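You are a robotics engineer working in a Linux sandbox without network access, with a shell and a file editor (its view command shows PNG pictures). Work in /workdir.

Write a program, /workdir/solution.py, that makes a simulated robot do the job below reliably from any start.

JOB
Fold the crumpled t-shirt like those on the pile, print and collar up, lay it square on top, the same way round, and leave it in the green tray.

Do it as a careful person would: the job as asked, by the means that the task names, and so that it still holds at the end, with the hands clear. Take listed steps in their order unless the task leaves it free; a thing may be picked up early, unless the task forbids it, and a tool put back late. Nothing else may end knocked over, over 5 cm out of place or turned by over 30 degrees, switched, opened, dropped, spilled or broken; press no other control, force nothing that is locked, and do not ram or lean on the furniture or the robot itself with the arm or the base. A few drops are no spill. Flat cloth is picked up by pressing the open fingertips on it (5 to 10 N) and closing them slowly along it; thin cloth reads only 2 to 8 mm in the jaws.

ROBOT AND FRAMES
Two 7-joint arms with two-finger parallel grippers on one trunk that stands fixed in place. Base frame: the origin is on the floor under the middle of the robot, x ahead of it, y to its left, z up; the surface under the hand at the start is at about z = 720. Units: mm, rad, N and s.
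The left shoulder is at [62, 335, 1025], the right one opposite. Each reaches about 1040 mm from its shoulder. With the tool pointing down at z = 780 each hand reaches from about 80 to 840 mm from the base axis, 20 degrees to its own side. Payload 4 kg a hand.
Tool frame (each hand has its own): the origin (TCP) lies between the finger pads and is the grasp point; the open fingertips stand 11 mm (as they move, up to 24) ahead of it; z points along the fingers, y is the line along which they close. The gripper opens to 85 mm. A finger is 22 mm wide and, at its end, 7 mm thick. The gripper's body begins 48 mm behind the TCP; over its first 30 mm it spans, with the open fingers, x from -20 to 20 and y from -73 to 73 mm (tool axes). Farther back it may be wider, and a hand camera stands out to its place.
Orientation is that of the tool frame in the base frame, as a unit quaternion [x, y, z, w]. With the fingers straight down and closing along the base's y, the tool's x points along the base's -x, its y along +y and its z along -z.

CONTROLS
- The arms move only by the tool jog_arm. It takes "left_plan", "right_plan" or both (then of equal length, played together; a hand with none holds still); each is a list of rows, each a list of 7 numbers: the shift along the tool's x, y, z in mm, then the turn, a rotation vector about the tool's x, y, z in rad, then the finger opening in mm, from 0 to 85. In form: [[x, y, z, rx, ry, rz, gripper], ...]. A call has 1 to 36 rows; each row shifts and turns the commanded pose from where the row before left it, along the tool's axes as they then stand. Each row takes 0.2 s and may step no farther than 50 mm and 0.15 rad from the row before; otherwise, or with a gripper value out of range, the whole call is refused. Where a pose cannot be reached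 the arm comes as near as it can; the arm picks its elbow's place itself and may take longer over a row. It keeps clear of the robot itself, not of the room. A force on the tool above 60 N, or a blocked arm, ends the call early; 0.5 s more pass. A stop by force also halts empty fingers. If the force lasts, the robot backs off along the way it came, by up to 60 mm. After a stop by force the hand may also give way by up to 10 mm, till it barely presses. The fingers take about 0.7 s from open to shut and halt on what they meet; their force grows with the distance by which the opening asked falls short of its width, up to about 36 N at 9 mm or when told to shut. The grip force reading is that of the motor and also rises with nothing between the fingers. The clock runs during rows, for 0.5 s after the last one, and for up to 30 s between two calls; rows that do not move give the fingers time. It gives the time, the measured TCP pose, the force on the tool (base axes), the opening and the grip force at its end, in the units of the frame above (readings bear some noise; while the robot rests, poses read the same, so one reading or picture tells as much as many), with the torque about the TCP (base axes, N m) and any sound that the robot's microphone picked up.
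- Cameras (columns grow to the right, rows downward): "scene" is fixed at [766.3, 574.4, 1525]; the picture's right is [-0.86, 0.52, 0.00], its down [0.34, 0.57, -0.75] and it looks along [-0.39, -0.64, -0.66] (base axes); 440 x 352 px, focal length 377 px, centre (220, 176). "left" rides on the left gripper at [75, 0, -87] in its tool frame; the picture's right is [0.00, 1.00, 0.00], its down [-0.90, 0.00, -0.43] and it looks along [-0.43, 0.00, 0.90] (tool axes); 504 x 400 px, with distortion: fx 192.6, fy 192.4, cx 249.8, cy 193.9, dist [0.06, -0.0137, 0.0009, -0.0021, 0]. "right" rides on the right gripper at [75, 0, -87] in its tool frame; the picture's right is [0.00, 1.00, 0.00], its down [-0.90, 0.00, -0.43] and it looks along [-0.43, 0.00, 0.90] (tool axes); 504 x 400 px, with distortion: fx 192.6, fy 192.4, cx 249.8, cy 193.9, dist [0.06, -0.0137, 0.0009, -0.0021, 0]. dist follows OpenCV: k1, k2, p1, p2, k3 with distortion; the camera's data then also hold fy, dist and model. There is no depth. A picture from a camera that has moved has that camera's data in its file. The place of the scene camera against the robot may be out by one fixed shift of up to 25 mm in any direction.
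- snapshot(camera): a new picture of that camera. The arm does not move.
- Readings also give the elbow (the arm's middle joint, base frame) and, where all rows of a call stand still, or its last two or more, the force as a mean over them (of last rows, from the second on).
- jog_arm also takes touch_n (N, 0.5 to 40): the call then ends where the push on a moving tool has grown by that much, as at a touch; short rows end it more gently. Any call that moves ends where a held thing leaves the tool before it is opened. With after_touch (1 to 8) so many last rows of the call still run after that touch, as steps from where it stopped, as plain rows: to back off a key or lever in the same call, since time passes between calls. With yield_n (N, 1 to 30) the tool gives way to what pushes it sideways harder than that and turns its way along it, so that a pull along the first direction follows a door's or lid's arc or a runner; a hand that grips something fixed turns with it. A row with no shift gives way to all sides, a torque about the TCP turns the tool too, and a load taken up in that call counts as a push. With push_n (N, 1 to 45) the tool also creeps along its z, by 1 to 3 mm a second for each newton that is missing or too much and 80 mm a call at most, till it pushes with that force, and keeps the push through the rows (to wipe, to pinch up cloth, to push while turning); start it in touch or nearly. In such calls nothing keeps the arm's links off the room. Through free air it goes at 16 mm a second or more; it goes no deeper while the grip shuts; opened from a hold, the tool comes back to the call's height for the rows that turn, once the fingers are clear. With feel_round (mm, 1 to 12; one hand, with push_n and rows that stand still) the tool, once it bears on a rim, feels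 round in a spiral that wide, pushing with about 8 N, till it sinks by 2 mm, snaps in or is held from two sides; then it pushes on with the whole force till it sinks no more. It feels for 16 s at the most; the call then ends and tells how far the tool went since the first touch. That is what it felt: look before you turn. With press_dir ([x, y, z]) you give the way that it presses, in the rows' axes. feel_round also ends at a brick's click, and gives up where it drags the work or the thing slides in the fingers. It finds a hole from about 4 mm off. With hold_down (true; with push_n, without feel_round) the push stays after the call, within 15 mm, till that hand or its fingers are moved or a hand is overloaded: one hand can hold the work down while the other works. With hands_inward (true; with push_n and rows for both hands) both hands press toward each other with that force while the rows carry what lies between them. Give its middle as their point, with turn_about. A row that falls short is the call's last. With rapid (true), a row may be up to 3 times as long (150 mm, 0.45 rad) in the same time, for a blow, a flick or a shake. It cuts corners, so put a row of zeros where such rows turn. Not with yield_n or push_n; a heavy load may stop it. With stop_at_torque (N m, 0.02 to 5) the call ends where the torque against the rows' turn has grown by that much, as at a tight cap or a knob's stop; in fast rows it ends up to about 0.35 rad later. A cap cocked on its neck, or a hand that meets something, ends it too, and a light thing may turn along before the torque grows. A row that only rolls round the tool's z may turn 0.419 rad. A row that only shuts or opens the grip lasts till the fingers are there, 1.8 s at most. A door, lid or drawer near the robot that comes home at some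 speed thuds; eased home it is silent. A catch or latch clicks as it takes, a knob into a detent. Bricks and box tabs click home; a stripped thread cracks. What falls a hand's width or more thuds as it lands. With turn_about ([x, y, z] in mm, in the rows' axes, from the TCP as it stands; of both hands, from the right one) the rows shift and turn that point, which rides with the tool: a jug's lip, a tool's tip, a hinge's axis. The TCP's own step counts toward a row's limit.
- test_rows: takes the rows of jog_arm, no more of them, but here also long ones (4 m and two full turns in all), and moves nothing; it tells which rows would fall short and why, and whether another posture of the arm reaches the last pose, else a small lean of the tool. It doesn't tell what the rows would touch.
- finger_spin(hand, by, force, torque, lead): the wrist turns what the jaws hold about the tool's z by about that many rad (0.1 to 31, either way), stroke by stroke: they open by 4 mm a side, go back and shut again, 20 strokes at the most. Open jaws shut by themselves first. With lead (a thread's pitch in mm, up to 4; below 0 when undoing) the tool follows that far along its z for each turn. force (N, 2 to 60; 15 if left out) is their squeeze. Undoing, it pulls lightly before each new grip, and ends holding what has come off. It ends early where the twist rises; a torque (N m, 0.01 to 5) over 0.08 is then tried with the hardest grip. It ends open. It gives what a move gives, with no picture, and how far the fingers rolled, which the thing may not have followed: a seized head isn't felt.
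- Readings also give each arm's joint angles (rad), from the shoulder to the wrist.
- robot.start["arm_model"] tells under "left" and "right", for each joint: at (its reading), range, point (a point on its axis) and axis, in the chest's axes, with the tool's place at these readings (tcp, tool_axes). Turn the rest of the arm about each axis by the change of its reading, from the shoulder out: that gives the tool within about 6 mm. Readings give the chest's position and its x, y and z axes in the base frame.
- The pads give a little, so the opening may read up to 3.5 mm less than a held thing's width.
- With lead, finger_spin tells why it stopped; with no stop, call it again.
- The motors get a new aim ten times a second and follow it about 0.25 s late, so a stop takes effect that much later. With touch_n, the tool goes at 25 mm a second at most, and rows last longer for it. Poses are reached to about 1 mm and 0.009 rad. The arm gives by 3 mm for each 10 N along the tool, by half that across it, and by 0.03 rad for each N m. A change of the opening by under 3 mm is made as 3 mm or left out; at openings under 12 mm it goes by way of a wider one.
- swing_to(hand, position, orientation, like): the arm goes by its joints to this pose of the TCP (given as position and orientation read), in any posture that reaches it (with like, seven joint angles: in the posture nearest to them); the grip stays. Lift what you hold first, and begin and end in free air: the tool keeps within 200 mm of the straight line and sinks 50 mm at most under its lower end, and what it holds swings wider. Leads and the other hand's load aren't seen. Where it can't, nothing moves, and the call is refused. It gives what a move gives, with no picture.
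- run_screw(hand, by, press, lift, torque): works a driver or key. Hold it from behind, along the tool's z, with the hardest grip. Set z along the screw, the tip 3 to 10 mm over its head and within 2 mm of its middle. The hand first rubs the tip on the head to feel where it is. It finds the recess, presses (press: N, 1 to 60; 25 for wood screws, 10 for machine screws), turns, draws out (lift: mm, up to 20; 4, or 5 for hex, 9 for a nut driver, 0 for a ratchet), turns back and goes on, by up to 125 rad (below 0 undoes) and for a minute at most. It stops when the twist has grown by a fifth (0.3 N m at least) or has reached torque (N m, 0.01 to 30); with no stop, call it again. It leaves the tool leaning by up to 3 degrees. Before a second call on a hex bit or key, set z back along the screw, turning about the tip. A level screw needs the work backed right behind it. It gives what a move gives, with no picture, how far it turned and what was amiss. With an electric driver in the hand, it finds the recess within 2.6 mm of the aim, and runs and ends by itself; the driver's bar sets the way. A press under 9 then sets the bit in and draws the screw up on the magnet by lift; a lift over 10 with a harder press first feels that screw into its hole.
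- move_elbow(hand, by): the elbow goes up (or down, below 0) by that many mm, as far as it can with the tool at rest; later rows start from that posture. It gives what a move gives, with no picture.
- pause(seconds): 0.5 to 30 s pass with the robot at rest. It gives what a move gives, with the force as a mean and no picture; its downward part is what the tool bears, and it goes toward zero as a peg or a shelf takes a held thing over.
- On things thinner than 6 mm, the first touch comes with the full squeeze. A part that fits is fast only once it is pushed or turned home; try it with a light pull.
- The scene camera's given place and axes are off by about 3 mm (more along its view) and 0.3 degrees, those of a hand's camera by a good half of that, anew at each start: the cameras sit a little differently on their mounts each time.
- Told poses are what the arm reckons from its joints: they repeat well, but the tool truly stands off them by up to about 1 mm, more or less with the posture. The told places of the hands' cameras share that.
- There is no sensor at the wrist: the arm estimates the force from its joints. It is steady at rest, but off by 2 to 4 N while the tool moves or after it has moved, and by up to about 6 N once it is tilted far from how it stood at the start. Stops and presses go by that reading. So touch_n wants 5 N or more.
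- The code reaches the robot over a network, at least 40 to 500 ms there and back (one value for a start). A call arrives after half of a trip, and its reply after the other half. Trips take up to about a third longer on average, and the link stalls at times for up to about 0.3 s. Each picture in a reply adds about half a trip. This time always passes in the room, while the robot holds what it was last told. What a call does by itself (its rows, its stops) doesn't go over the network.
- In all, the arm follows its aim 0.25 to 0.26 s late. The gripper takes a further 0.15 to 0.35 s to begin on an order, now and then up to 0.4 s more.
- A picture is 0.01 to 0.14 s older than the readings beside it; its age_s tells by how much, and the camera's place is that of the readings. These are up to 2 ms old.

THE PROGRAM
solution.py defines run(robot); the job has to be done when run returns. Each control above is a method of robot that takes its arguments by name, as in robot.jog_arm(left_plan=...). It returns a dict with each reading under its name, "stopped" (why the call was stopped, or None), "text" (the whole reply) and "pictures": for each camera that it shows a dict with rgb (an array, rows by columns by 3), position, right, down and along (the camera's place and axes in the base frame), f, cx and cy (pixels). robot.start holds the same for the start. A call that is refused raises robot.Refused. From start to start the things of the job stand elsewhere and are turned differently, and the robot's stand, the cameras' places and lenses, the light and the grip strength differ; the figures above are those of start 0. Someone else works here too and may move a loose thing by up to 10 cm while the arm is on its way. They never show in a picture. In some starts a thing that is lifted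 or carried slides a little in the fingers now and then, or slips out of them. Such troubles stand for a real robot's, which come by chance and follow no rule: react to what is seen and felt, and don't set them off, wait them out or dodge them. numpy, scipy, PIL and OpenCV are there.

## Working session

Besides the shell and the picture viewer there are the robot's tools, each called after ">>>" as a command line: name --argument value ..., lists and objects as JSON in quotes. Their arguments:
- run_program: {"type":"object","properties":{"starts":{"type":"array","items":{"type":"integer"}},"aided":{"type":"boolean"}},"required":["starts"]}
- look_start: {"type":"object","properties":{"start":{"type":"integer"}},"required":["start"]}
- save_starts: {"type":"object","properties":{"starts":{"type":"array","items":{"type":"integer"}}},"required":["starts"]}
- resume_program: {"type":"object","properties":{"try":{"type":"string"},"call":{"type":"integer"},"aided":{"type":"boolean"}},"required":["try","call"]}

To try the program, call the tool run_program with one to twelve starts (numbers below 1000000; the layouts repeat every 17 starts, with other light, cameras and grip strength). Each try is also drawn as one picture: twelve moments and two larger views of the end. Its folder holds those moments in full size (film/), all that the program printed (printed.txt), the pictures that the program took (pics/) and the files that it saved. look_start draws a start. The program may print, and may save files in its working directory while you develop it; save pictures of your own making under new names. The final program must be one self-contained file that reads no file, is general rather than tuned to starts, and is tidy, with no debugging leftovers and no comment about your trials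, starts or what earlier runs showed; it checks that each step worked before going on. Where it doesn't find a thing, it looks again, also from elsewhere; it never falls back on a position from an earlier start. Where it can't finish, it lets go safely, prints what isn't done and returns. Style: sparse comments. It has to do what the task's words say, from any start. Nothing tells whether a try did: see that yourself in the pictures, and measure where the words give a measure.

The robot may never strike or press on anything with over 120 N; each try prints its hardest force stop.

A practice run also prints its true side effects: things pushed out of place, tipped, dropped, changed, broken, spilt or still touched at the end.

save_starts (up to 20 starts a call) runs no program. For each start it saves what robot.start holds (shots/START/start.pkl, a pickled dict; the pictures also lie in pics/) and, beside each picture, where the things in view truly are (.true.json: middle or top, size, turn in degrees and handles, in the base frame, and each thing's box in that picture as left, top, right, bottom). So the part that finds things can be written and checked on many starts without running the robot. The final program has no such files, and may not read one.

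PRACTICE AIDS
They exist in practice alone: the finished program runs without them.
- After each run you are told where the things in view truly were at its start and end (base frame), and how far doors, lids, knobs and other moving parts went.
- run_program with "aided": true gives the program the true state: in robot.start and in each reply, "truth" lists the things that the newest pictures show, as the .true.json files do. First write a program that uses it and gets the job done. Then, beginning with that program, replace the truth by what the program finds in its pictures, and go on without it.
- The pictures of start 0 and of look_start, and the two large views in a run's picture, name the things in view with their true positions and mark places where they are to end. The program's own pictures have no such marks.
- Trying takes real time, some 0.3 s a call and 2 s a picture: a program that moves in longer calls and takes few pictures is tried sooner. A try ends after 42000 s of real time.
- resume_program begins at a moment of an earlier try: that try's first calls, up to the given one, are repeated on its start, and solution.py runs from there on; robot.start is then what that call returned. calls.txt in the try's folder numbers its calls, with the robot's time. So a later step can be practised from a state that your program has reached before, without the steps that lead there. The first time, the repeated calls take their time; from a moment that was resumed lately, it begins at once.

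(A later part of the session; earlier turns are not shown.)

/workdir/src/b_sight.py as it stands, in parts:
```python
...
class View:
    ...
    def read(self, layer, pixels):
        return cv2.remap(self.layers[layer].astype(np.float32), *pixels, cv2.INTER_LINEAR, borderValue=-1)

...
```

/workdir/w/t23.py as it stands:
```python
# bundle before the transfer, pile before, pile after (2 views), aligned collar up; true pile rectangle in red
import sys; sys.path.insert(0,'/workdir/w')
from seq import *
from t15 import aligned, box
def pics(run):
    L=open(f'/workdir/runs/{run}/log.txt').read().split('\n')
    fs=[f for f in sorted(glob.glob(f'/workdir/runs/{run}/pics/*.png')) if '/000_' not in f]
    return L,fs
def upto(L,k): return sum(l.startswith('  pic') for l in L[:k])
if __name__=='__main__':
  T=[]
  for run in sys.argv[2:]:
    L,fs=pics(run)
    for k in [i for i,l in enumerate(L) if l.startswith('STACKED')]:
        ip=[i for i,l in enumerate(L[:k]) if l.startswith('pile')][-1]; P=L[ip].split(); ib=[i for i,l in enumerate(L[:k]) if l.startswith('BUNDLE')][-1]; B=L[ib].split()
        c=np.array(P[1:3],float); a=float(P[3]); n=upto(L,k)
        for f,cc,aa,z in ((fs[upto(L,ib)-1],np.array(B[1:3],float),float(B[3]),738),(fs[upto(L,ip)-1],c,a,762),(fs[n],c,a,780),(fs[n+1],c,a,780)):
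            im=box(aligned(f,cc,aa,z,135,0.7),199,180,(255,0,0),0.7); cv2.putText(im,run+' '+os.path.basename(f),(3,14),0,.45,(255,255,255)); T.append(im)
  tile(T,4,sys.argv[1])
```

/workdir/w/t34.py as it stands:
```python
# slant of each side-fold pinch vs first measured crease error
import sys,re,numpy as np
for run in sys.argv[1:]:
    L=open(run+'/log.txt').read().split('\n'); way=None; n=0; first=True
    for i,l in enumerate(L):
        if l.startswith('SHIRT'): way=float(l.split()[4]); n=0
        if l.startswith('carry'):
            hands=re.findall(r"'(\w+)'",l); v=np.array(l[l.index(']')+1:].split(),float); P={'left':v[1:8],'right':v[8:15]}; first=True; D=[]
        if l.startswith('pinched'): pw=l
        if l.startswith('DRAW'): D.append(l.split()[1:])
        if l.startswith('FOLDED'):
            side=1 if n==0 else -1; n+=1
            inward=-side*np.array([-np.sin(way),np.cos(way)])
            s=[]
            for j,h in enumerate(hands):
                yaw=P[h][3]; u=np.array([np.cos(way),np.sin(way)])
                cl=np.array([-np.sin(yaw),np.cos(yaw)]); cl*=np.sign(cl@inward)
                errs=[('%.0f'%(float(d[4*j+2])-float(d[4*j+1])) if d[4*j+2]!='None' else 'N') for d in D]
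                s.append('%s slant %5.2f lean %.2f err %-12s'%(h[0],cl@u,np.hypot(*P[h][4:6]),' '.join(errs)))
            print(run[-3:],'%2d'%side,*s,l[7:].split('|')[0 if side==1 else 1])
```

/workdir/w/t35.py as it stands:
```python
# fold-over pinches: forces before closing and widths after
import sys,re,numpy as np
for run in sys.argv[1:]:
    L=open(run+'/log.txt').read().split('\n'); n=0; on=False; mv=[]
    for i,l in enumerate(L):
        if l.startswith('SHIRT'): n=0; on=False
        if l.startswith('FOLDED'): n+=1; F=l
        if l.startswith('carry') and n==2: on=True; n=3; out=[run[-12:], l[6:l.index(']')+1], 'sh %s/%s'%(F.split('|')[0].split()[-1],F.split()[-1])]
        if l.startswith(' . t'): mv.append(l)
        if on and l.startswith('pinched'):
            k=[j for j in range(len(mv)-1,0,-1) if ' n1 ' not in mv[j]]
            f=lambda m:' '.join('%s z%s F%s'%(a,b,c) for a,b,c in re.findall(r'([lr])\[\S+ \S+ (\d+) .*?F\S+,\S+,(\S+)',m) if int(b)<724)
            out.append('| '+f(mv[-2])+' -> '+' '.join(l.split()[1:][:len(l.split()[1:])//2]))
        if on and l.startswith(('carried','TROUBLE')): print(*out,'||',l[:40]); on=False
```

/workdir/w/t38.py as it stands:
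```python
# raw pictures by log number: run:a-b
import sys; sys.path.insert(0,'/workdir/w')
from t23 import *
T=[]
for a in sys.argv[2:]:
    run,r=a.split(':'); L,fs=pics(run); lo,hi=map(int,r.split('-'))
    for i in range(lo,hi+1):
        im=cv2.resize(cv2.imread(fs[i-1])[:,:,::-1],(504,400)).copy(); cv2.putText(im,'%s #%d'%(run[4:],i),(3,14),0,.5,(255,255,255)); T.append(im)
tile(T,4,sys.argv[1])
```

View /workdir/w/o1.png

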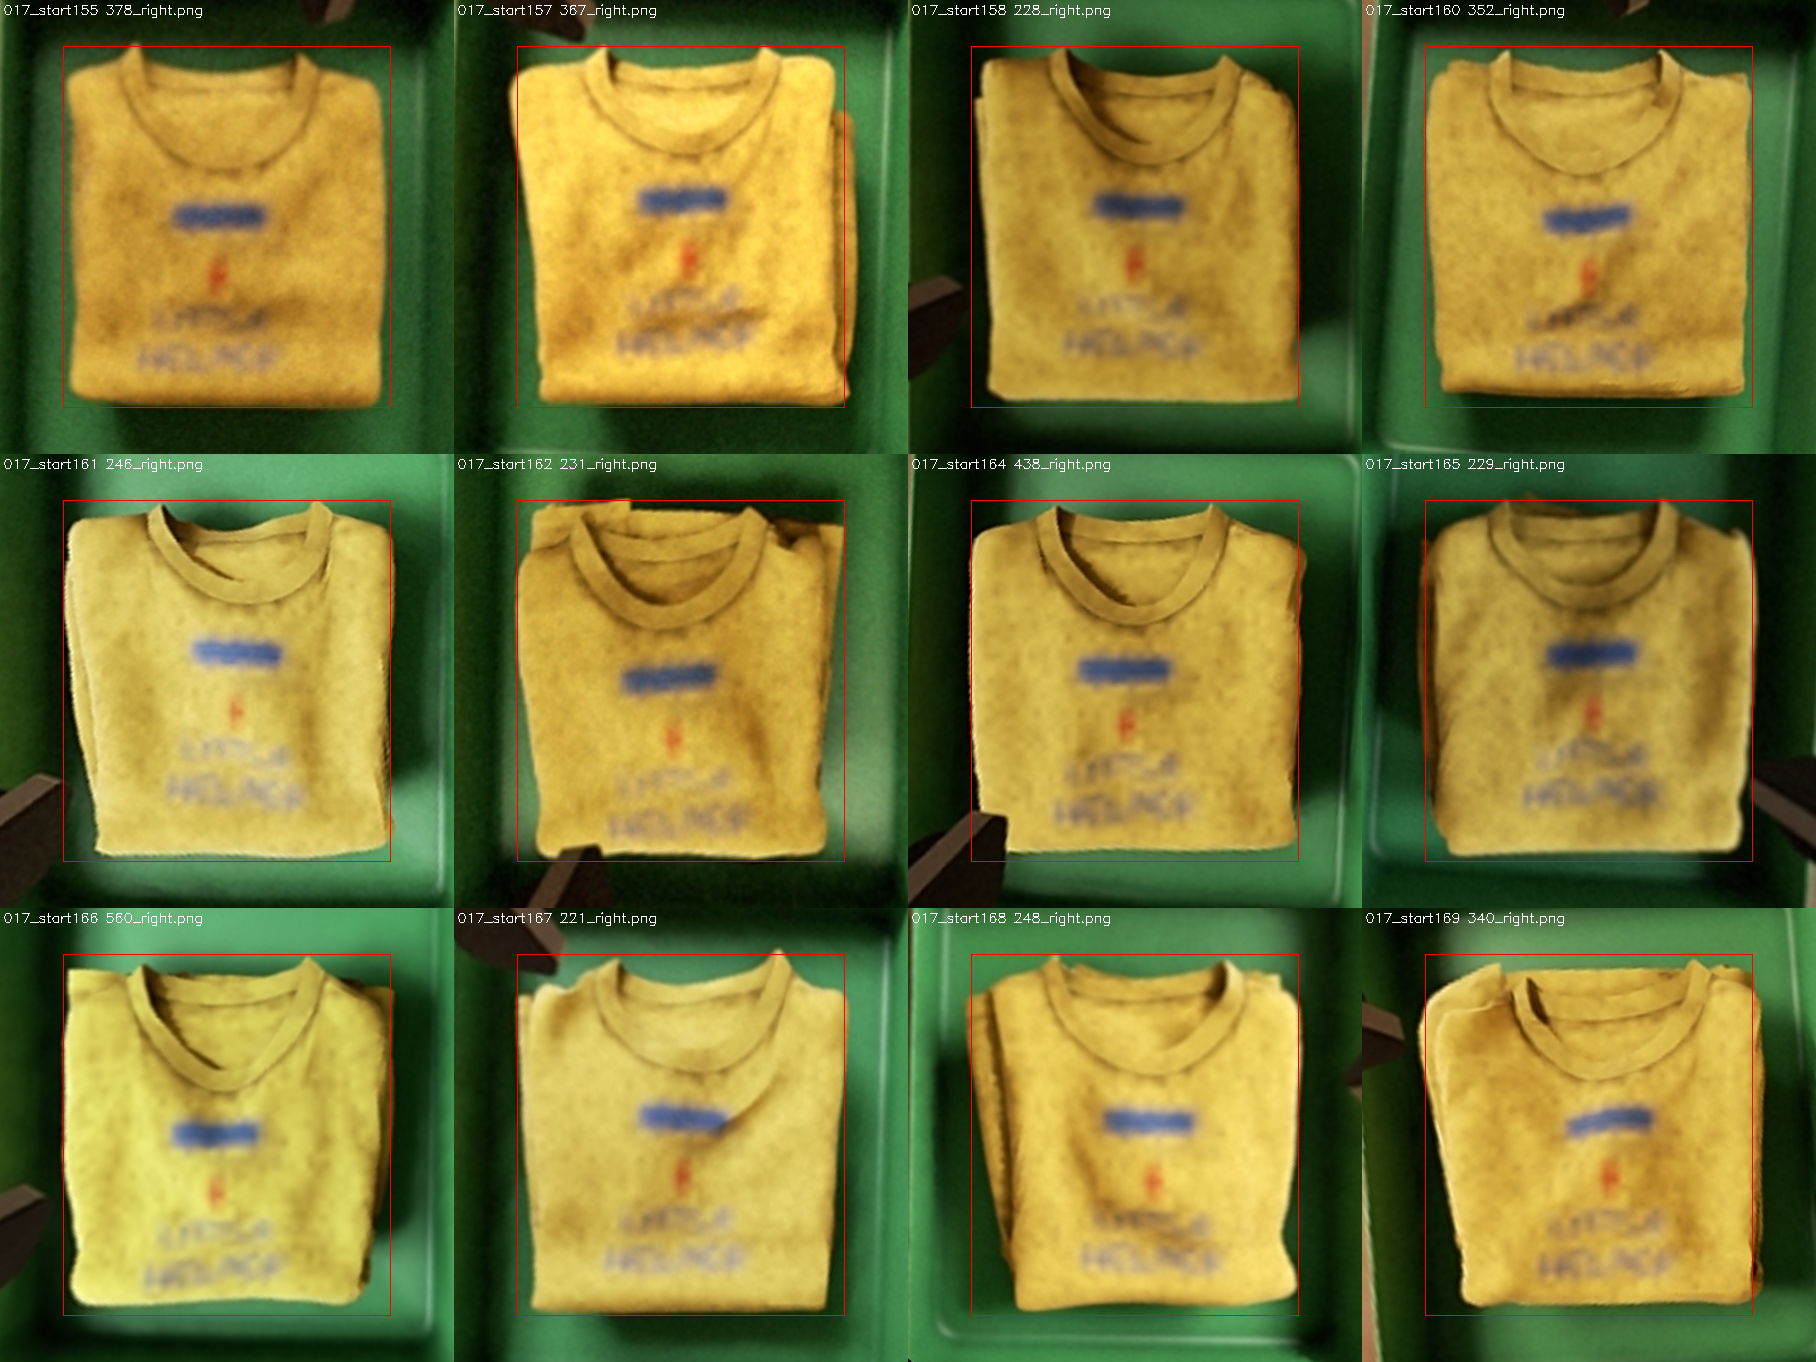

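```bash
cd /workdir; python3 w/t34.py runs/017_*; python3 w/t35.py runs/017_*; grep -n -m1 "a side fold is crooked$" runs/017_start157/log.txt; awk '/^SHIRT/{n++} n==3' runs/017_start157/log.txt | grep -vE "joints|truth|truepile" | cut -c1-200 | head -50
```

```text
155  1 l slant -0.00 lean 0.00 err 12 -1 0      r slant -0.00 lean 0.00 err 9 5 1        83 83 83 83 83 83 84 84 81 
155 -1 l slant  0.00 lean 0.00 err 5 2 -2       r slant  0.00 lean 0.06 err 6 3 0         84 84 82 80 78 77 76 77 73
155  1 l slant  0.00 lean 0.00 err 12 0 1       r slant  0.00 lean 0.00 err 17 7 2       84 84 84 85 85 86 87 85 84 
155 -1 l slant -0.00 lean 0.00 err 7 0 -4       r slant -0.00 lean 0.00 err 12 4 1        86 84 83 83 82 80 78 80 74
157  1 l slant -0.00 lean 0.00 err 6 1 -1       r slant -0.00 lean 0.00 err 12 4 0       61 65 66 65 64 62 58 58 59 
157  1 l slant -0.00 lean 0.00 err 9 -4 -4      r slant -0.00 lean 0.00 err 23 9 3       77 77 79 83 85 86 83 82 80 
157 -1 l slant  0.00 lean 0.00 err 9 2 -2       r slant  0.00 lean 0.00 err 20 11 3       85 85 83 80 77 76 77 77 76
158  1 l slant  0.00 lean 0.00 err 6 2          r slant  0.00 lean 0.00 err 7 3          89 91 90 90 91 90 91 90 89 
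158 -1 l slant -0.00 lean 0.00 err 8 2 -3       r slant -0.00 lean 0.00 err 15 6 0        84 84 83 84 84 83 80 79 78
160  1 l slant -0.00 lean 0.00 err 7 0          r slant -0.65 lean 0.27 err 6 0          86 88 89 89 90 88 84 83 80 
160 -1 l slant  0.00 lean 0.00 err 5 3 2        r slant  0.00 lean 0.00 err 2 1 1         85 86 86 82 79 77 76 75 71
160  1 l slant  0.00 lean 0.00 err 9 4 1        r slant -0.65 lean 0.36 err 3 2 0        85 85 87 89 87 87 86 86 83 
160 -1 l slant -0.00 lean 0.00 err 8 0 -2       r slant -0.00 lean 0.00 err 7 5 0         83 82 79 78 75 74 73 76 73
161  1 l slant  0.00 lean 0.00 err -2           r slant  0.00 lean 0.00 err 1            84 84 84 84 84 83 82 82 84 
161 -1 l slant -0.00 lean 0.00 err 8 0 -0       r slant -0.00 lean 0.00 err 6 4 0         75 77 78 78 76 74 72 70 70
162  1 l slant  0.00 lean 0.00 err 5 4 -4       r slant -0.34 lean 0.15 err 7 7 0        86 87 85 84 84 85 84 83 84 
162 -1 l slant -0.00 lean 0.00 err 5 2          r slant -0.00 lean 0.00 err 3 3           80 83 83 81 79 77 76 74 72
164  1 l slant  0.00 lean 0.00 err 4 0          r slant  0.00 lean 0.00 err 8 1          87 89 88 88 90 88 88 89 90 
164 -1 l slant -0.00 lean 0.00 err 8 3 -1       r slant -0.00 lean 0.00 err 3 1 0         84 85 82 81 80 80 80 81 82
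164  1 l slant  0.00 lean 0.00 err 9 2          r slant  0.00 lean 0.00 err 13 3         88 90 90 91 90 91 90 91 86 
164 -1 l slant -0.00 lean 0.00 err 6 5 3        r slant -0.00 lean 0.00 err 6 3 1         84 85 84 82 80 79 79 80 79
165  1 l slant  0.00 lean 0.00 err 7 4 0        r slant  0.00 lean 0.00 err 4 3 3        85 86 86 87 87 87 88 88 88 
165 -1 l slant -0.00 lean 0.00 err 7 0          r slant -0.00 lean 0.00 err 5 2           86 88 88 87 86 85 81 81 79
166  1 l slant  0.34 lean 0.18 err 8 -7         r slant -0.65 lean 0.42 err 14 -1        71 79 85 88 88 86 83 84 82 
166 -1 l slant  0.00 lean 0.00 err 9 0 -1       r slant  0.00 lean 0.00 err 8 3 1         82 82 81 79 77 77 73 76 74
166  1 l slant  0.34 lean 0.21 err 12 3 -4      r slant -0.65 lean 0.42 err 33 13 -10    83 86 86 82 79 74 79 63 56 
166  1 l slant  0.34 lean 0.18 err 6 -1         r slant -0.65 lean 0.43 err 3 2          73 78 85 85 84 87 87 87 84 
166 -1 l slant  0.00 lean 0.00 err 0 0 -1       r slant  0.00 lean 0.00 err 4 4 2         87 82 80 77 76 74 73 75 75
167  1 l slant -0.00 lean 0.00 err 8 4 1        r slant -0.00 lean 0.00 err 5 1 0        84 85 85 84 83 84 83 83 83 
167 -1 l slant  0.00 lean 0.15 err 5 -4 -4      r slant -0.34 lean 0.00 err 12 3 0        83 80 78 78 76 75 74 75 74
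168  1 l slant  0.34 lean 0.12 err 0            r slant -0.00 lean 0.00 err -5           86 87 87 87 86 85 83 83 80 
168 -1 l slant  0.00 lean 0.00 err 1            r slant  0.00 lean 0.00 err 2             84 82 82 80 78 76 74 72 69
169  1 l slant -0.00 lean 0.00 err 8 5 -4       r slant -0.00 lean 0.00 err 8 6 2        81 80 81 84 84 86 84 85 85 
169 -1 l slant  0.00 lean 0.00 err 4 -4         r slant  0.00 lean 0.00 err 8 3           89 86 84 83 84 83 80 82 83
169  1 l slant -0.00 lean 0.00 err 12 0         r slant -0.00 lean 0.00 err 10 2         84 85 85 87 86 86 86 83 86 
169 -1 l slant  0.00 lean 0.00 err 1 0          r slant  0.00 lean 0.00 err 5 1           87 88 88 87 84 82 80 80 83
017_start155 ['right', 'left'] sh 81/73 | l z718 F2 r z718 F4 -> 3.20 2.90 || carried 2.90 2.90
017_start155 ['right', 'left'] sh 84/74 | l z718 F7 r z718 F5 -> 3.60 0.00 | l z717 F6 -> 3.60 || carried 3.20 2.00
017_start157 ['right', 'left'] sh 80/76 | r z718 F8 -> 3.50 | l z718 F5 -> 3.20 || carried 3.50 3.20
017_start158 ['right', 'left'] sh 88/78 | r z718 F7 -> 4.70 | l z718 F7 -> 4.00 || carried 3.20 3.60
017_start160 ['left', 'right'] sh 80/71 | l z718 F3 -> 2.30 | r z718 F4 -> 1.60 || TROUBLE a move was stopped in row 3 (rig
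017_start160 ['left', 'right'] sh 85/73 | l z718 F3 -> 3.20 | r z718 F4 -> 2.90 || carried 2.90 2.90
017_start161 ['right', 'left'] sh 84/70 | r z718 F5 -> 3.50 | l z718 F2 -> 5.10 || carried 3.20 3.50
017_start162 ['left', 'right'] sh 84/72 | l z718 F6 -> 6.00 | r z718 F4 -> 2.70 || carried 2.70 2.00
017_start164 ['right', 'left'] sh 90/82 | r z718 F6 -> 4.30 | l z718 F6 -> 5.20 || carried 3.50 4.90
017_start164 ['right', 'left'] sh 87/79 | r z718 F7 -> 2.90 | l z718 F8 -> 2.30 || carried 2.90 2.00
017_start165 ['right', 'left'] sh 88/79 | r z718 F3 -> 4.80 | l z718 F4 -> 5.60 || carried 4.00 2.90
017_start166 ['right', 'left'] sh 82/74 | r z718 F4 -> 6.40 | l z718 F6 -> 2.50 || carried 3.10 2.50
017_start166 ['right', 'left'] sh 85/75 | r z718 F6 -> 2.80 | l z718 F7 -> 3.60 || carried 2.50 2.80
017_start167 ['left', 'right'] sh 82/74 | l z718 F6 -> 3.60 | r z718 F8 -> 3.10 || carried 3.10 2.90
017_start168 ['right', 'left'] sh 80/69 | l z718 F8 r z718 F5 -> 1.90 6.70 || carried 1.90 3.30
017_start169 ['left', 'right'] sh 85/83 | l z718 F4 -> 4.10 | r z718 F7 -> 3.30 || carried 3.70 3.00
017_start169 ['right', 'left'] sh 86/83 | r z718 F9 -> 3.00 | l z718 F6 -> 4.40 || carried 3.00 3.70
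174:TROUBLE a side fold is crooked
SHIRT 0.89 448 28 -1.55 flaw 16 wr 3.36 area 117244 bar None hem 2.71 shoulders 2.45 sleeves 22
carry ['left', 'right'] -0.15 569 201 720 -1.55 0.00 0.00 0.00 645 -59 720 -1.55 0.00 0.00 0.00
carry ['left', 'right'] -0.15 569 201 720 -1.55 0.00 0.00 0.00 645 -59 720 -1.55 0.00 0.00 0.00
 . t118.5 dt5.8 r18 n5 l[588 201 850 -1.55 l0.00 e2 F-1,1,-1 w37.7 g0 el158] r[667 -58 850 -1.55 l0.00 e2 F0,2,2 w44.4 g0 el20] 
ELBOW left 55
 . t120.8 dt2.3 r5 n1 l[588 201 850 -1.55 l0.00 e2 F-1,1,-0 w37.7 g0 el37] r[667 -58 850 -1.55 l0.00 e2 F1,2,2 w44.7 g0 el20] 
 . t123.1 dt2.3 r32 n4 l[588 201 720 -1.55 l0.00 e1 F-0,0,4 w38.0 g1 el36] r[667 -58 720 -1.55 l0.00 e1 F3,1,0 w44.4 g0 el23] 
 . t124.8 dt1.7 r54 n5 l[569 201 720 -1.55 l0.00 e4 F2,-0,7 w2.3 g29 el34] r[645 -59 720 -1.55 l0.00 e3 F5,1,3 w2.0 g36 el26] 
pinched 2.30 2.00 29 36
 . t127.3 dt2.5 r104 n8 l[500 199 734 -1.55 l0.00 e2 F2,1,-0 w2.3 g29 el34] r[448 -63 738 -1.55 l0.00 e1 F2,0,1 w2.0 g36 el27] 
  pic 20 scene
carried 2.30 2.00
  pic 21 left
  pic 22 right
crease 87 88 89 88 90 91 90 92 92 62 of 62
crease 95 95 94 94 94 95 95 96 97 96 55 of 55
DRAW left 83 89.5 11 right 83 95.0 21
 . t131.4 dt4.1 r184 n2 l[489 199 734 -1.55 l0.00 e3 F1,-0,0 w2.3 g29 el34] r[427 -63 738 -1.55 l0.00 e1 F2,0,-1 w2.0 g36 el26] 
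  pic 23 left
  pic 24 right
crease 79 81 83 84 84 84 84 84 84 62 of 62
crease 85 86 86 87 86 87 87 88 89 90 55 of 55
DRAW left 83 84.0 1 right 83 87.0 6
 . t134.5 dt3.1 r103 n2 l[488 199 734 -1.55 l0.00 e3 F1,-0,0 w2.3 g29 el35] r[421 -63 738 -1.55 l0.00 e1 F2,2,1 w2.0 g37 el27] 
  pic 25 left
  pic 26 right
crease 79 81 82 83 83 83 82 82 82 62 of 62
crease 81 83 83 83 83 83 85 86 87 87 55 of 55
DRAW left 83 82.0 -3 right 83 83.0 -1
 . t138.7 dt4.2 r104 n5 l[453 198 844 -1.55 l0.00 e2 F-0,1,-2 w40.0 g0 el35] r[386 -64 848 -1.55 l0.00 e1 F1,2,0 w40.0 g0 el30] 
 . t141.3 dt2.6 r16 n5 l[351 195 1120 0.04 l0.20 e2 F-1,1,-1 w85.3 g0 el2] r[364 -145 1120 0.04 l0.20 e1 F0,1,0 w85.3 g0 el7] 
  pic 27 left
  pic 28 right
FOLDED 61 65 66 65 64 62 58 58 59 | 142 143 144 143 144 181 191 176 147
CHECK the shirt moved as a side was folded 1.92 15 1.98 12
CHECK a side fold is crooked 26 18
TROUBLE a side fold is crooked
 . t144.3 dt3.0 r9 n1 l[351 195 1120 0.04 l0.20 e3 F-2,1,-1 w85.3 g0 el1] r[364 -145 1120 0.04 l0.20 e1 F-0,1,0 w85.3 g0 el7] 
 . t145.2 dt0.9 r2 n1 l[351 195 1120 0.04 l0.20 e3 F-2,1,-1 w85.3 g0 el1] r[364 -145 1120 0.04 l0.20 e1 F-0,1,0 w85.3 g0 el7] 
 . t147.7 dt2.5 r6 n5 l[470 400 1040 0.00 l0.00 e1 F-0,-0,-1 w85.3 g0 el34] r[655 -426 940 -0.07 l0.20 e1 F-0,1,0 w85.3 g0 el25] 
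  pic 29 right
 . t151.0 dt3.3 r8 n1 l[470 400 1040 0.00 l0.00 e2 F-0,-0,-1 w85.3 g0 el34] r[662 -327 940 -0.07 l0.20 e3 F2,2,1 w85.3 g0 el27] 
  pic 30 right
 . t155.2 dt4.2 r11 n4 l[353 191 1120 0.03 l0.20 e2 F-2,0,0 w85.3 g0 el1] r[363 -149 1120 0.03 l0.20 e1 F1,1,1 w85.3 g0 el7] 
  pic 31 left
  pic 32 right
```

```bash
cd /workdir; python3 w/t38.py w/o1.png 017_start157:18-19 017_start157:25-28 017_start158:24-29; awk '/^FOLDED/{exit} {print}' runs/017_start157/log.txt | grep truth | tail -4 | cut -c1-300
```

```text
  truth centre=430 18 726 corners=531 221 729 306 217 732 286 -104 727 541 -148 727 top_z=756 own_corners=306 217 732 500 207 746 462 -77 751 298 -53 729 lies_open=0.75 neck=456 -159 722
  truth centre=426 18 726 corners=518 225 734 306 217 732 286 -104 727 534 -146 737 top_z=756 own_corners=306 217 732 489 207 745 442 -78 751 298 -53 729 lies_open=0.73 neck=456 -159 722
  truth centre=424 18 726 corners=518 225 735 306 217 732 286 -104 727 522 -156 724 top_z=756 own_corners=306 217 732 489 207 745 435 -78 751 298 -53 729 lies_open=0.72 neck=456 -159 722
  truth centre=413 19 726 corners=503 219 722 306 217 732 286 -104 727 507 -170 723 top_z=749 own_corners=306 217 732 439 209 735 361 -49 735 298 -53 729 lies_open=0.66 neck=456 -159 722
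```

View /workdir/w/o1.png

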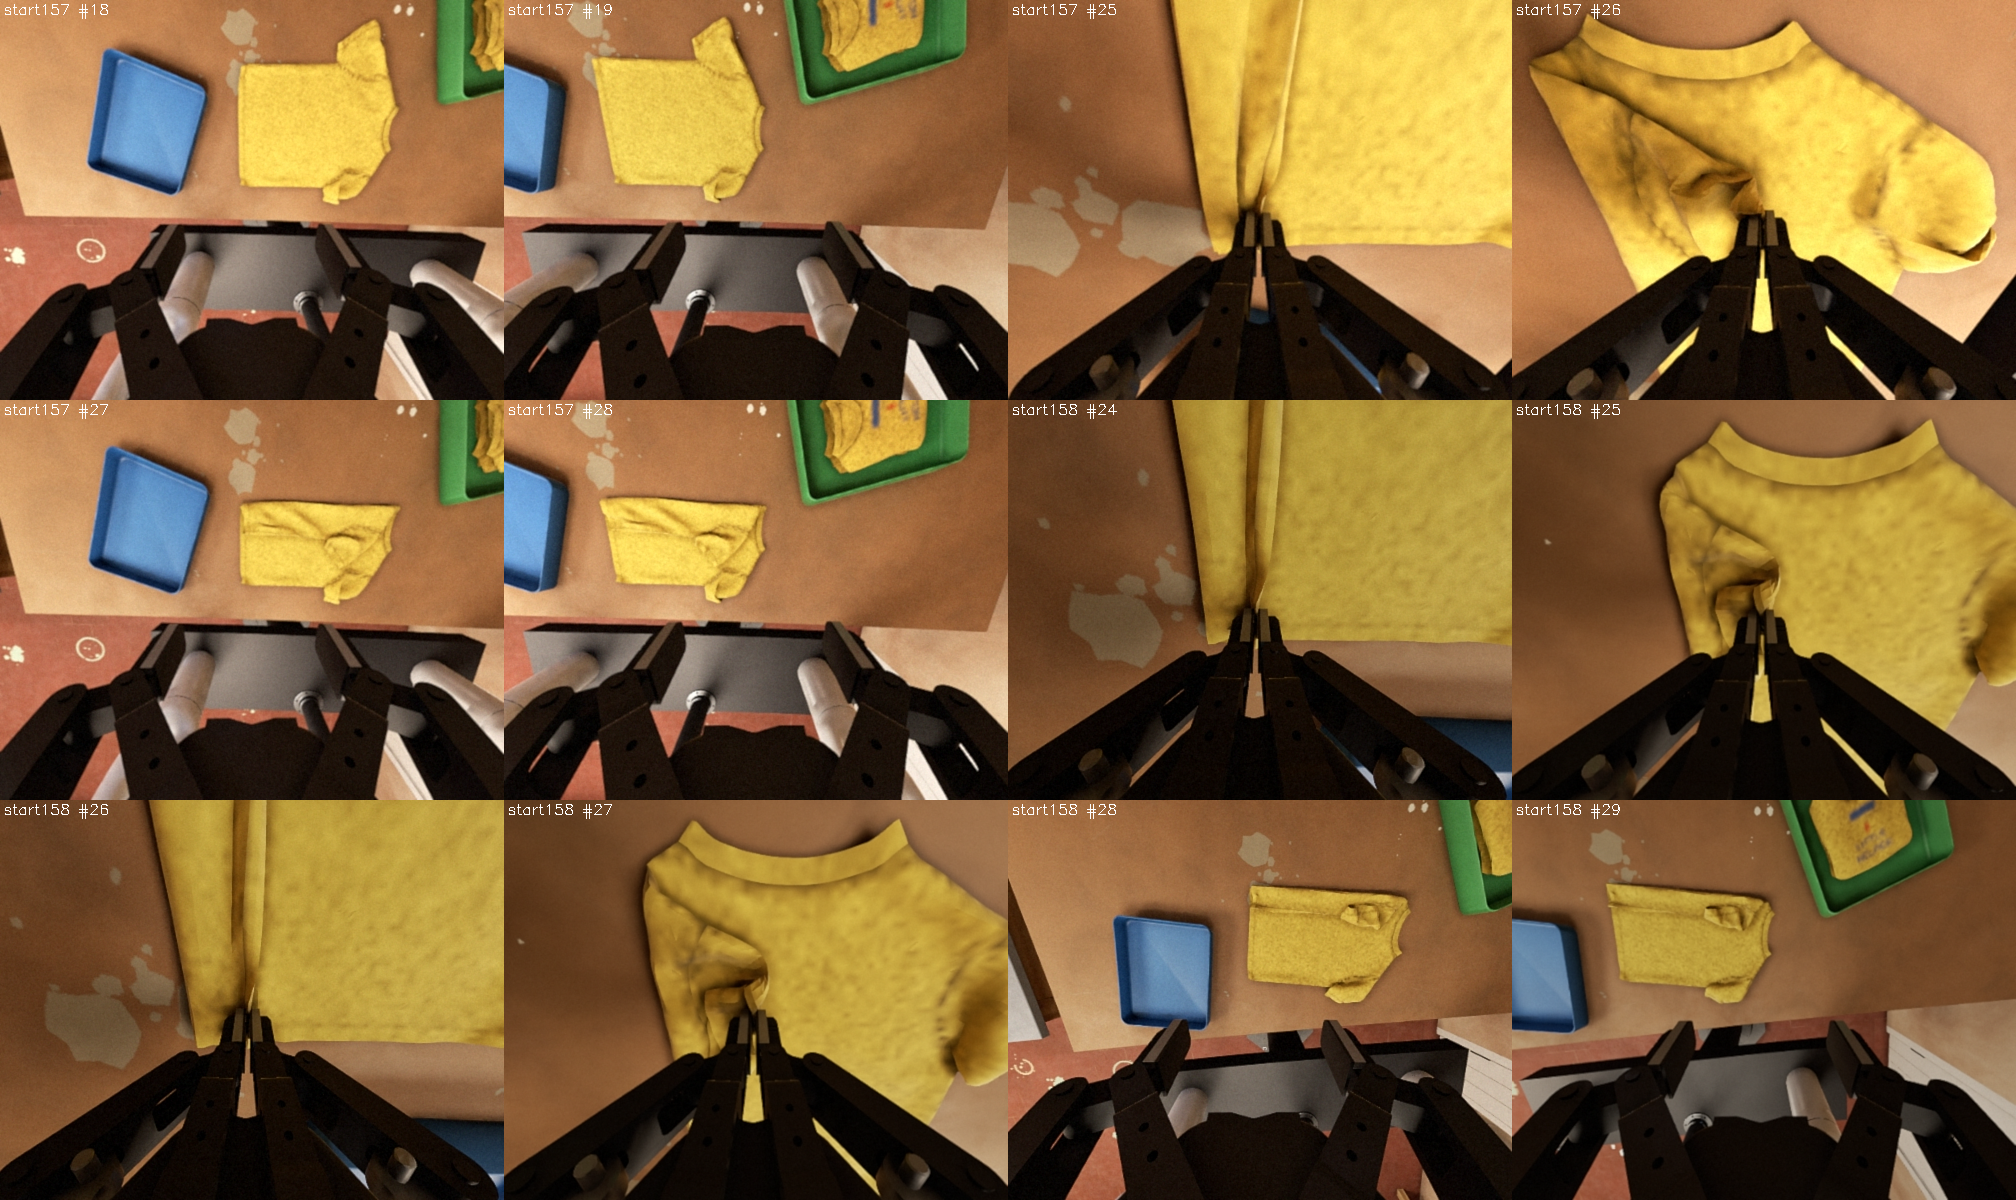

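```bash
cd /workdir; cat > w/t49.py <<'E'
# side-fold releases: duration, squeeze before, crease change
import sys,re,numpy as np
for run in sys.argv[1:]:
    L=open(run+'/log.txt').read().split('\n'); n=0; out=[]
    for i,l in enumerate(L):
        if l.startswith('SHIRT'): n=0
        if l.startswith(' . t'):
            if 'w40' in l or 'w39' in l or 'w41' in l: rel=(l,prev)
            prev=l
        if l.startswith('DRAW'): D=l.split()
        if l.startswith('FOLDED'):
            s=np.array(l[7:].split('|')[n].split(),float); n=1-n
            try: ch='%3.0f %3.0f'%(s[1]-float(D[3]),s[7]-float(D[7]))
            except ValueError: ch='?'
            out.append('dt%s n%s g%s [%s]'%(*re.search(r'dt(\S+) r\d+ n(\d+)',rel[0]).groups(),'/'.join(re.findall(r' g(\d+)',rel[1])),ch))
    print(run[5:],' | '.join(out))
E
python3 w/t49.py runs/017_* runs/014_* runs/013_*
```

```text
017_start155 dt3.7 n5 g23/31 [  0   0] | dt3.4 n5 g26/5 [  3   1] | dt3.5 n5 g12/4 [  0   0] | dt3.7 n5 g26/14 [  5   3]
017_start157 dt4.2 n5 g29/37 [-17 -25] | dt4.1 n5 g22/11 [ -2  -4] | dt4.2 n5 g34/8 [  4  -2]
017_start158 dt3.5 n5 g10/4 [  6   3] | dt4.2 n5 g9/3 [  3   2]
017_start160 dt4.3 n5 g18/39 [  6   1] | dt4.2 n5 g39/10 [  2  -1] | dt3.7 n5 g40/40 [  2   4] | dt3.7 n5 g40/14 [  2   1]
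017_start161 dt3.9 n5 g19/22 [  3  -2] | dt3.9 n5 g19/13 [ -6  -6]
017_start162 dt3.8 n5 g8/6 [  9   1] | dt4.7 n5 g21/21 [ -1  -4]
017_start164 dt4.0 n5 g34/8 [  4   3] | dt4.2 n5 g14/34 [  1   3] | dt4.3 n5 g22/34 [  4   4] | dt3.9 n5 g26/34 [ -2   2]
017_start165 dt3.2 n5 g9/4 [  0   0] | dt3.3 n5 g21/5 [  3   1]
017_start166 dt5.1 n5 g13/7 [  2   1] | dt5.3 n5 g29/9 [ -1  -2] | dt4.2 n5 g29/29 [  7 -10] | dt4.2 n5 g9/8 [ -4   2] | dt4.9 n5 g25/8 [  0  -3]
017_start167 dt4.4 n5 g17/23 [  0  -1] | dt5.1 n5 g10/22 [  0  -2]
017_start168 dt6.0 n5 g29/39 [  3   4] | dt6.1 n5 g39/39 [ -3  -7]
017_start169 dt4.9 n5 g5/3 [ -1  -2] | dt5.2 n5 g8/20 [  5   1] | dt4.6 n5 g19/4 [  0  -4] | dt5.1 n5 g9/7 [  3   1]
014_start136 dt3.0 n5 g9/23 [  3   1] | dt3.5 n5 g22/22 [  2   0]
014_start137 dt2.1 n5 g27/5 [  1   0] | dt3.1 n5 g21/8 [  6  -1]
014_start138 dt2.3 n5 g34/13 [  0  -3] | dt2.5 n5 g26/10 [  5   1]
014_start139 dt2.4 n5 g13/25 [  2   2] | dt3.1 n5 g30/31 [  4  -2]
014_start140 dt4.0 n5 g10/8 [-56 -51] | dt3.8 n5 g22/7 [  4   2] | dt4.1 n5 g10/6 [ 11   0]
014_start141 dt2.5 n5 g14/8 [ -1   0] | dt3.1 n5 g30/34 [  5   4]
014_start142 dt2.8 n5 g30/12 [  8   0] | dt3.7 n5 g10/37 [ -5   1]
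014_start143 dt3.1 n5 g25/8 [  3  -2] | dt3.1 n5 g12/25 [  8  -2]
014_start145 dt3.7 n5 g36/41 [  4   1] | dt4.5 n5 g41/40 [  2  -1]
014_start147 dt3.2 n5 g34/34 [ -2   0] | dt3.3 n5 g26/11 [  3   2]
014_start149 dt3.2 n5 g11/6 [ 15 -18] | dt2.6 n5 g13/11 [ -2   0] | dt2.8 n5 g39/39 [  0  -3]
014_start152 dt4.5 n5 g36/7 [  4   3] | dt3.4 n5 g36/14 [ -1  -1] | dt3.4 n5 g16/9 [  6   3] | dt3.6 n5 g36/36 [ -3  -2]
013_start121 dt2.4 n5 g45/18 [  2   2] | dt3.1 n5 g45/13 [  0   2]
013_start122 dt3.1 n5 g28/22 [ -2   2] | dt3.5 n5 g10/20 [  3  -8] | dt2.7 n5 g8/12 [ -2  -2] | dt2.7 n5 g7/22 [  6   7] | dt3.6 n5 g28/28 [  3  -3] | dt2.6 n5 g10/13 [  8   4]
013_start125 dt2.2 n5 g28/28 [  5   2] | dt2.3 n5 g24/5 [  6  -2] | dt3.3 n5 g13/28 [  3   3]
013_start126 dt3.8 n5 g14/32 [ -1  -1] | dt3.3 n5 g9/31 [  1   1] | dt3.3 n5 g31/19 [  2  -2]
013_start127 dt2.5 n5 g27/9 [  4   2] | dt2.2 n5 g45/8 [ -3  -5]
013_start128 dt4.2 n5 g36/41 [ -5  -2] | dt4.9 n5 g25/17 [  3   0] | dt4.0 n5 g31/8 [ -2   1] | dt5.2 n5 g33/12 [  4   2]
013_start129 dt3.0 n5 g28/8 [  2   0] | dt3.8 n5 g37/11 [ -0  -6]
013_start131 dt2.7 n5 g13/10 [  2   4] | dt2.6 n5 g25/29 [  0  -4]
013_start132 dt3.7 n5 g10/7 [  1   1] | dt3.4 n5 g6/23 [  3   3] | dt3.0 n5 g23/5 [ -6  -8]
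013_start133 dt2.3 n5 g18/7 [  5  -2] | dt3.6 n5 g6/6 [  4  -2]
013_start134 dt3.2 n5 g18/16 [  0   4] | dt3.2 n5 g32/10 [  2  -2]
013_start135 dt4.6 n5 g35/4 [  6   1] | dt4.9 n5 g31/12 [ -1   6]
```

```bash
cd /workdir; python3 w/t35.py runs/013_* runs/014_* | cut -c1-170; for s in 160 166; do echo == $s; grep -B14 -m1 "^TROUBLE a move was stopped" runs/017_start$s/log.txt | grep -vE "joints|truth|truepile" | cut -c1-260; done; grep -h "^pinched" runs/01[347]_*/log.txt | awk '{n=(NF-1)/2; for(i=2;i<2+n;i++) printf "%.1f\n", $i}' | sort -n | uniq -c | head -24 | tr '\n' ';'
```

```text
013_start121 ['right', 'left'] sh 85/78 | l z720 F-1 r z720 F5 -> 3.10 2.90 || carried 2.90 2.40
013_start122 ['left', 'right'] sh 108/66 | l z720 F10 r z720 F-0 -> 3.60 0.00 | r z719 F-0 -> 3.90 || TROUBLE a move was stopped in row 5 (rig
013_start122 ['left', 'right'] sh 89/73 | l z720 F6 -> 3.90 | r z720 F3 -> 0.00 | r z719 F0 -> 0.30 | r z718 F0 -> 1.10 || carried 3.60 0.00
013_start122 ['left', 'right'] sh 84/85 | l z720 F6 -> 3.60 | r z720 F5 -> 1.10 || carried 3.60 0.80
013_start125 ['left', 'right'] sh 78/81 | l z720 F1 -> 3.20 | r z720 F2 -> 1.20 || carried 3.20 1.20
013_start126 ['left', 'right'] sh 67/71 | l z720 F6 -> 2.90 | r z720 F-1 -> 2.60 || carried 2.60 2.60
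013_start127 ['right', 'left'] sh 88/74 | r z720 F3 -> 2.40 | l z720 F1 -> 1.30 || carried 2.40 1.30
013_start128 ['right', 'left'] sh 79/79 | r z720 F5 -> 3.70 | l z720 F4 -> 3.10 || carried 3.70 3.10
013_start128 ['right', 'left'] sh 87/71 | r z720 F3 -> 4.10 | l z720 F4 -> 3.10 || carried 3.70 2.70
013_start129 ['right', 'left'] sh 91/78 | r z720 F2 -> 3.60 | l z720 F2 -> 3.60 || carried 3.60 3.10
013_start131 ['right', 'left'] sh 101/75 | r z720 F2 -> 4.10 | l z720 F3 -> 4.40 || carried 4.10 3.30
013_start132 ['right', 'left'] sh 93/59 | r z720 F7 -> 3.20 | l z720 F5 -> 0.00 | l z719 F3 -> 6.80 || carried 2.00 2.00
013_start133 ['left', 'right'] sh 84/78 | l z720 F4 -> 5.50 | r z720 F2 -> 2.20 || carried 4.40 2.20
013_start134 ['right', 'left'] sh 88/76 | l z720 F10 r z720 F4 -> 2.80 3.90 || carried 2.50 3.10
013_start135 ['left', 'right'] sh 88/81 | l z720 F5 -> 4.10 | r z720 F2 -> 3.00 || carried 3.70 3.00
014_start136 ['right', 'left'] sh 84/74 | r z718 F5 -> 2.80 | l z718 F10 -> 6.40 || carried 2.00 4.80
014_start137 ['left', 'right'] sh 83/73 | l z718 F3 -> 5.20 | r z718 F11 -> 6.00 || carried 4.10 4.10
014_start138 ['right', 'left'] sh 76/78 | r z718 F7 -> 4.00 | l z718 F7 -> 4.00 || carried 3.20 4.00
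014_start139 ['left', 'right'] sh 84/74 | l z718 F4 -> 3.90 | r z718 F4 -> 3.60 || carried 3.10 3.10
014_start140 ['left', 'right'] sh 84/77 | l z718 F4 -> 4.40 | r z718 F7 -> 3.60 || carried 3.20 2.80
014_start141 ['right', 'left'] sh 89/88 | r z718 F4 -> 3.30 | l z718 F3 -> 3.70 || carried 3.00 3.30
014_start142 ['left', 'right'] sh 87/73 | l z718 F4 -> 3.20 | r z718 F3 -> 3.50 || carried 3.20 3.50
014_start143 ['left', 'right'] sh 83/73 | l z718 F7 -> 4.40 | r z718 F3 -> 4.00 || carried 3.60 3.20
014_start145 ['right', 'left'] sh 83/74 | r z718 F3 -> 3.20 | l z718 F5 -> 4.30 || carried 2.40 4.30
014_start147 ['right', 'left'] sh 84/76 | r z718 F4 -> 4.30 | l z718 F5 -> 1.50 || carried 2.40 1.30
014_start149 ['right', 'left'] sh 83/72 | r z718 F4 -> 4.00 | l z718 F9 -> 0.90 | l z717 F7 -> 4.40 || carried 3.30 3.30
014_start152 ['left', 'right'] sh 88/75 | l z718 F3 -> 6.80 | r z718 F4 -> 2.10 || carried 2.50 1.50
014_start152 ['right', 'left'] sh 86/76 | r z718 F1 -> 2.90 | l z718 F5 -> 4.40 || carried 2.90 4.40
== 160
 . t191.1 dt3.7 r11 n1 l[653 -73 848 0.20 l0.09 e2 F-0,1,-1 w50.8 g0 el48] r[538 -93 848 2.99 l0.06 e1 F0,-0,-1 w51.1 g0 el45] 
 . t192.7 dt1.6 r20 n5 l[653 -73 718 0.20 l0.06 e3 F1,-1,3 w50.8 g0 el49] r[538 -93 848 2.99 l0.18 e2 F-0,-1,-0 w51.1 g0 el48] 
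 . t194.4 dt1.7 r54 n6 l[648 -48 718 0.20 l0.06 e7 F2,-3,9 w2.3 g10 el61] 
pinched 2.30 10
 . t197.1 dt2.7 r92 n5 l[648 -48 724 0.20 l0.04 e2 F1,-1,1 w2.3 g10 el59] r[538 -93 718 2.99 l0.00 e3 F1,0,4 w51.7 g1 el121] 
 . t200.0 dt2.9 r121 n5 r[542 -69 718 2.99 l0.00 e7 F-4,-6,11 w1.6 g4 el183] 
pinched 1.60 3.60
 . t201.3 dt1.3 r42 n11 l[582 280 740 0.20 l0.03 e272 F2,-0,-0 w2.3 g10 el207] r[475 259 740 2.99 l0.06 e273 F-0,-1,-2 w0.4 g0 el320] stopped in row 3 (right hand): the held thing left the tool; the commanded pose is now the
TROUBLE a move was stopped in row 3 (right hand): the held thing left the tool; the commanded pose is now the measured one
== 166
  pic 75 right
SHIRT 0.51 524 196 -0.71 flaw 258 wr 33 area 44952 bar None hem 246 shoulders 3.14 sleeves 62
ends 352 idle 0
MOVE shoulders
carry ['left', 'right'] 0.95 701 186 720 1.27 0.00 0.00 0.00 559 21 720 0.45 0.00 0.00 0.00
 . t416.1 dt4.4 r16 n4 l[721 180 850 1.27 l0.00 e2 F-1,-1,0 w42.0 g0 el13] r[568 2.43 850 0.45 l0.00 e3 F0,1,0 w42.3 g0 el3] 
 . t417.7 dt1.6 r12 n4 l[721 180 720 1.27 l0.00 e1 F-1,0,4 w42.0 g1 el15] r[568 2.43 720 0.45 l0.00 e3 F-0,-0,2 w42.3 g0 el3] 
 . t419.9 dt2.2 r45 n5 l[701 186 720 1.27 l0.00 e3 F1,-1,7 w5.6 g3 el15] r[559 21 720 0.45 l0.00 e5 F-0,-2,4 w3.1 g20 el4] 
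pinched 5.60 3.10 2.70 20
 . t421.6 dt1.7 r31 n28 l[764 -102 732 0.41 l0.39 e337 F-0,0,-0 w0.0 g22 el171] r[540 -102 732 -0.41 l0.00 e204 F-1,-0,-0 w3.1 g20 el55] stopped in row 4 (left hand): the held thing left the tool; the commanded pose is now the 
TROUBLE a move was stopped in row 4 (left hand): the held thing left the tool; the commanded pose is now the measured one
      8 0.0;      1 0.3;      1 0.4;      1 0.9;      2 1.1;      1 1.2;      1 1.3;      3 1.5;      1 1.6;     12 1.9;     22 2.0;      4 2.1;     22 2.2;     38 2.3;     60 2.4;     35 2.5;      6 2.6;     11 2.7;     95 2.8;     74 2.9;     31 3.0;     22 3.1;     74 3.2;     32 3.3;
```

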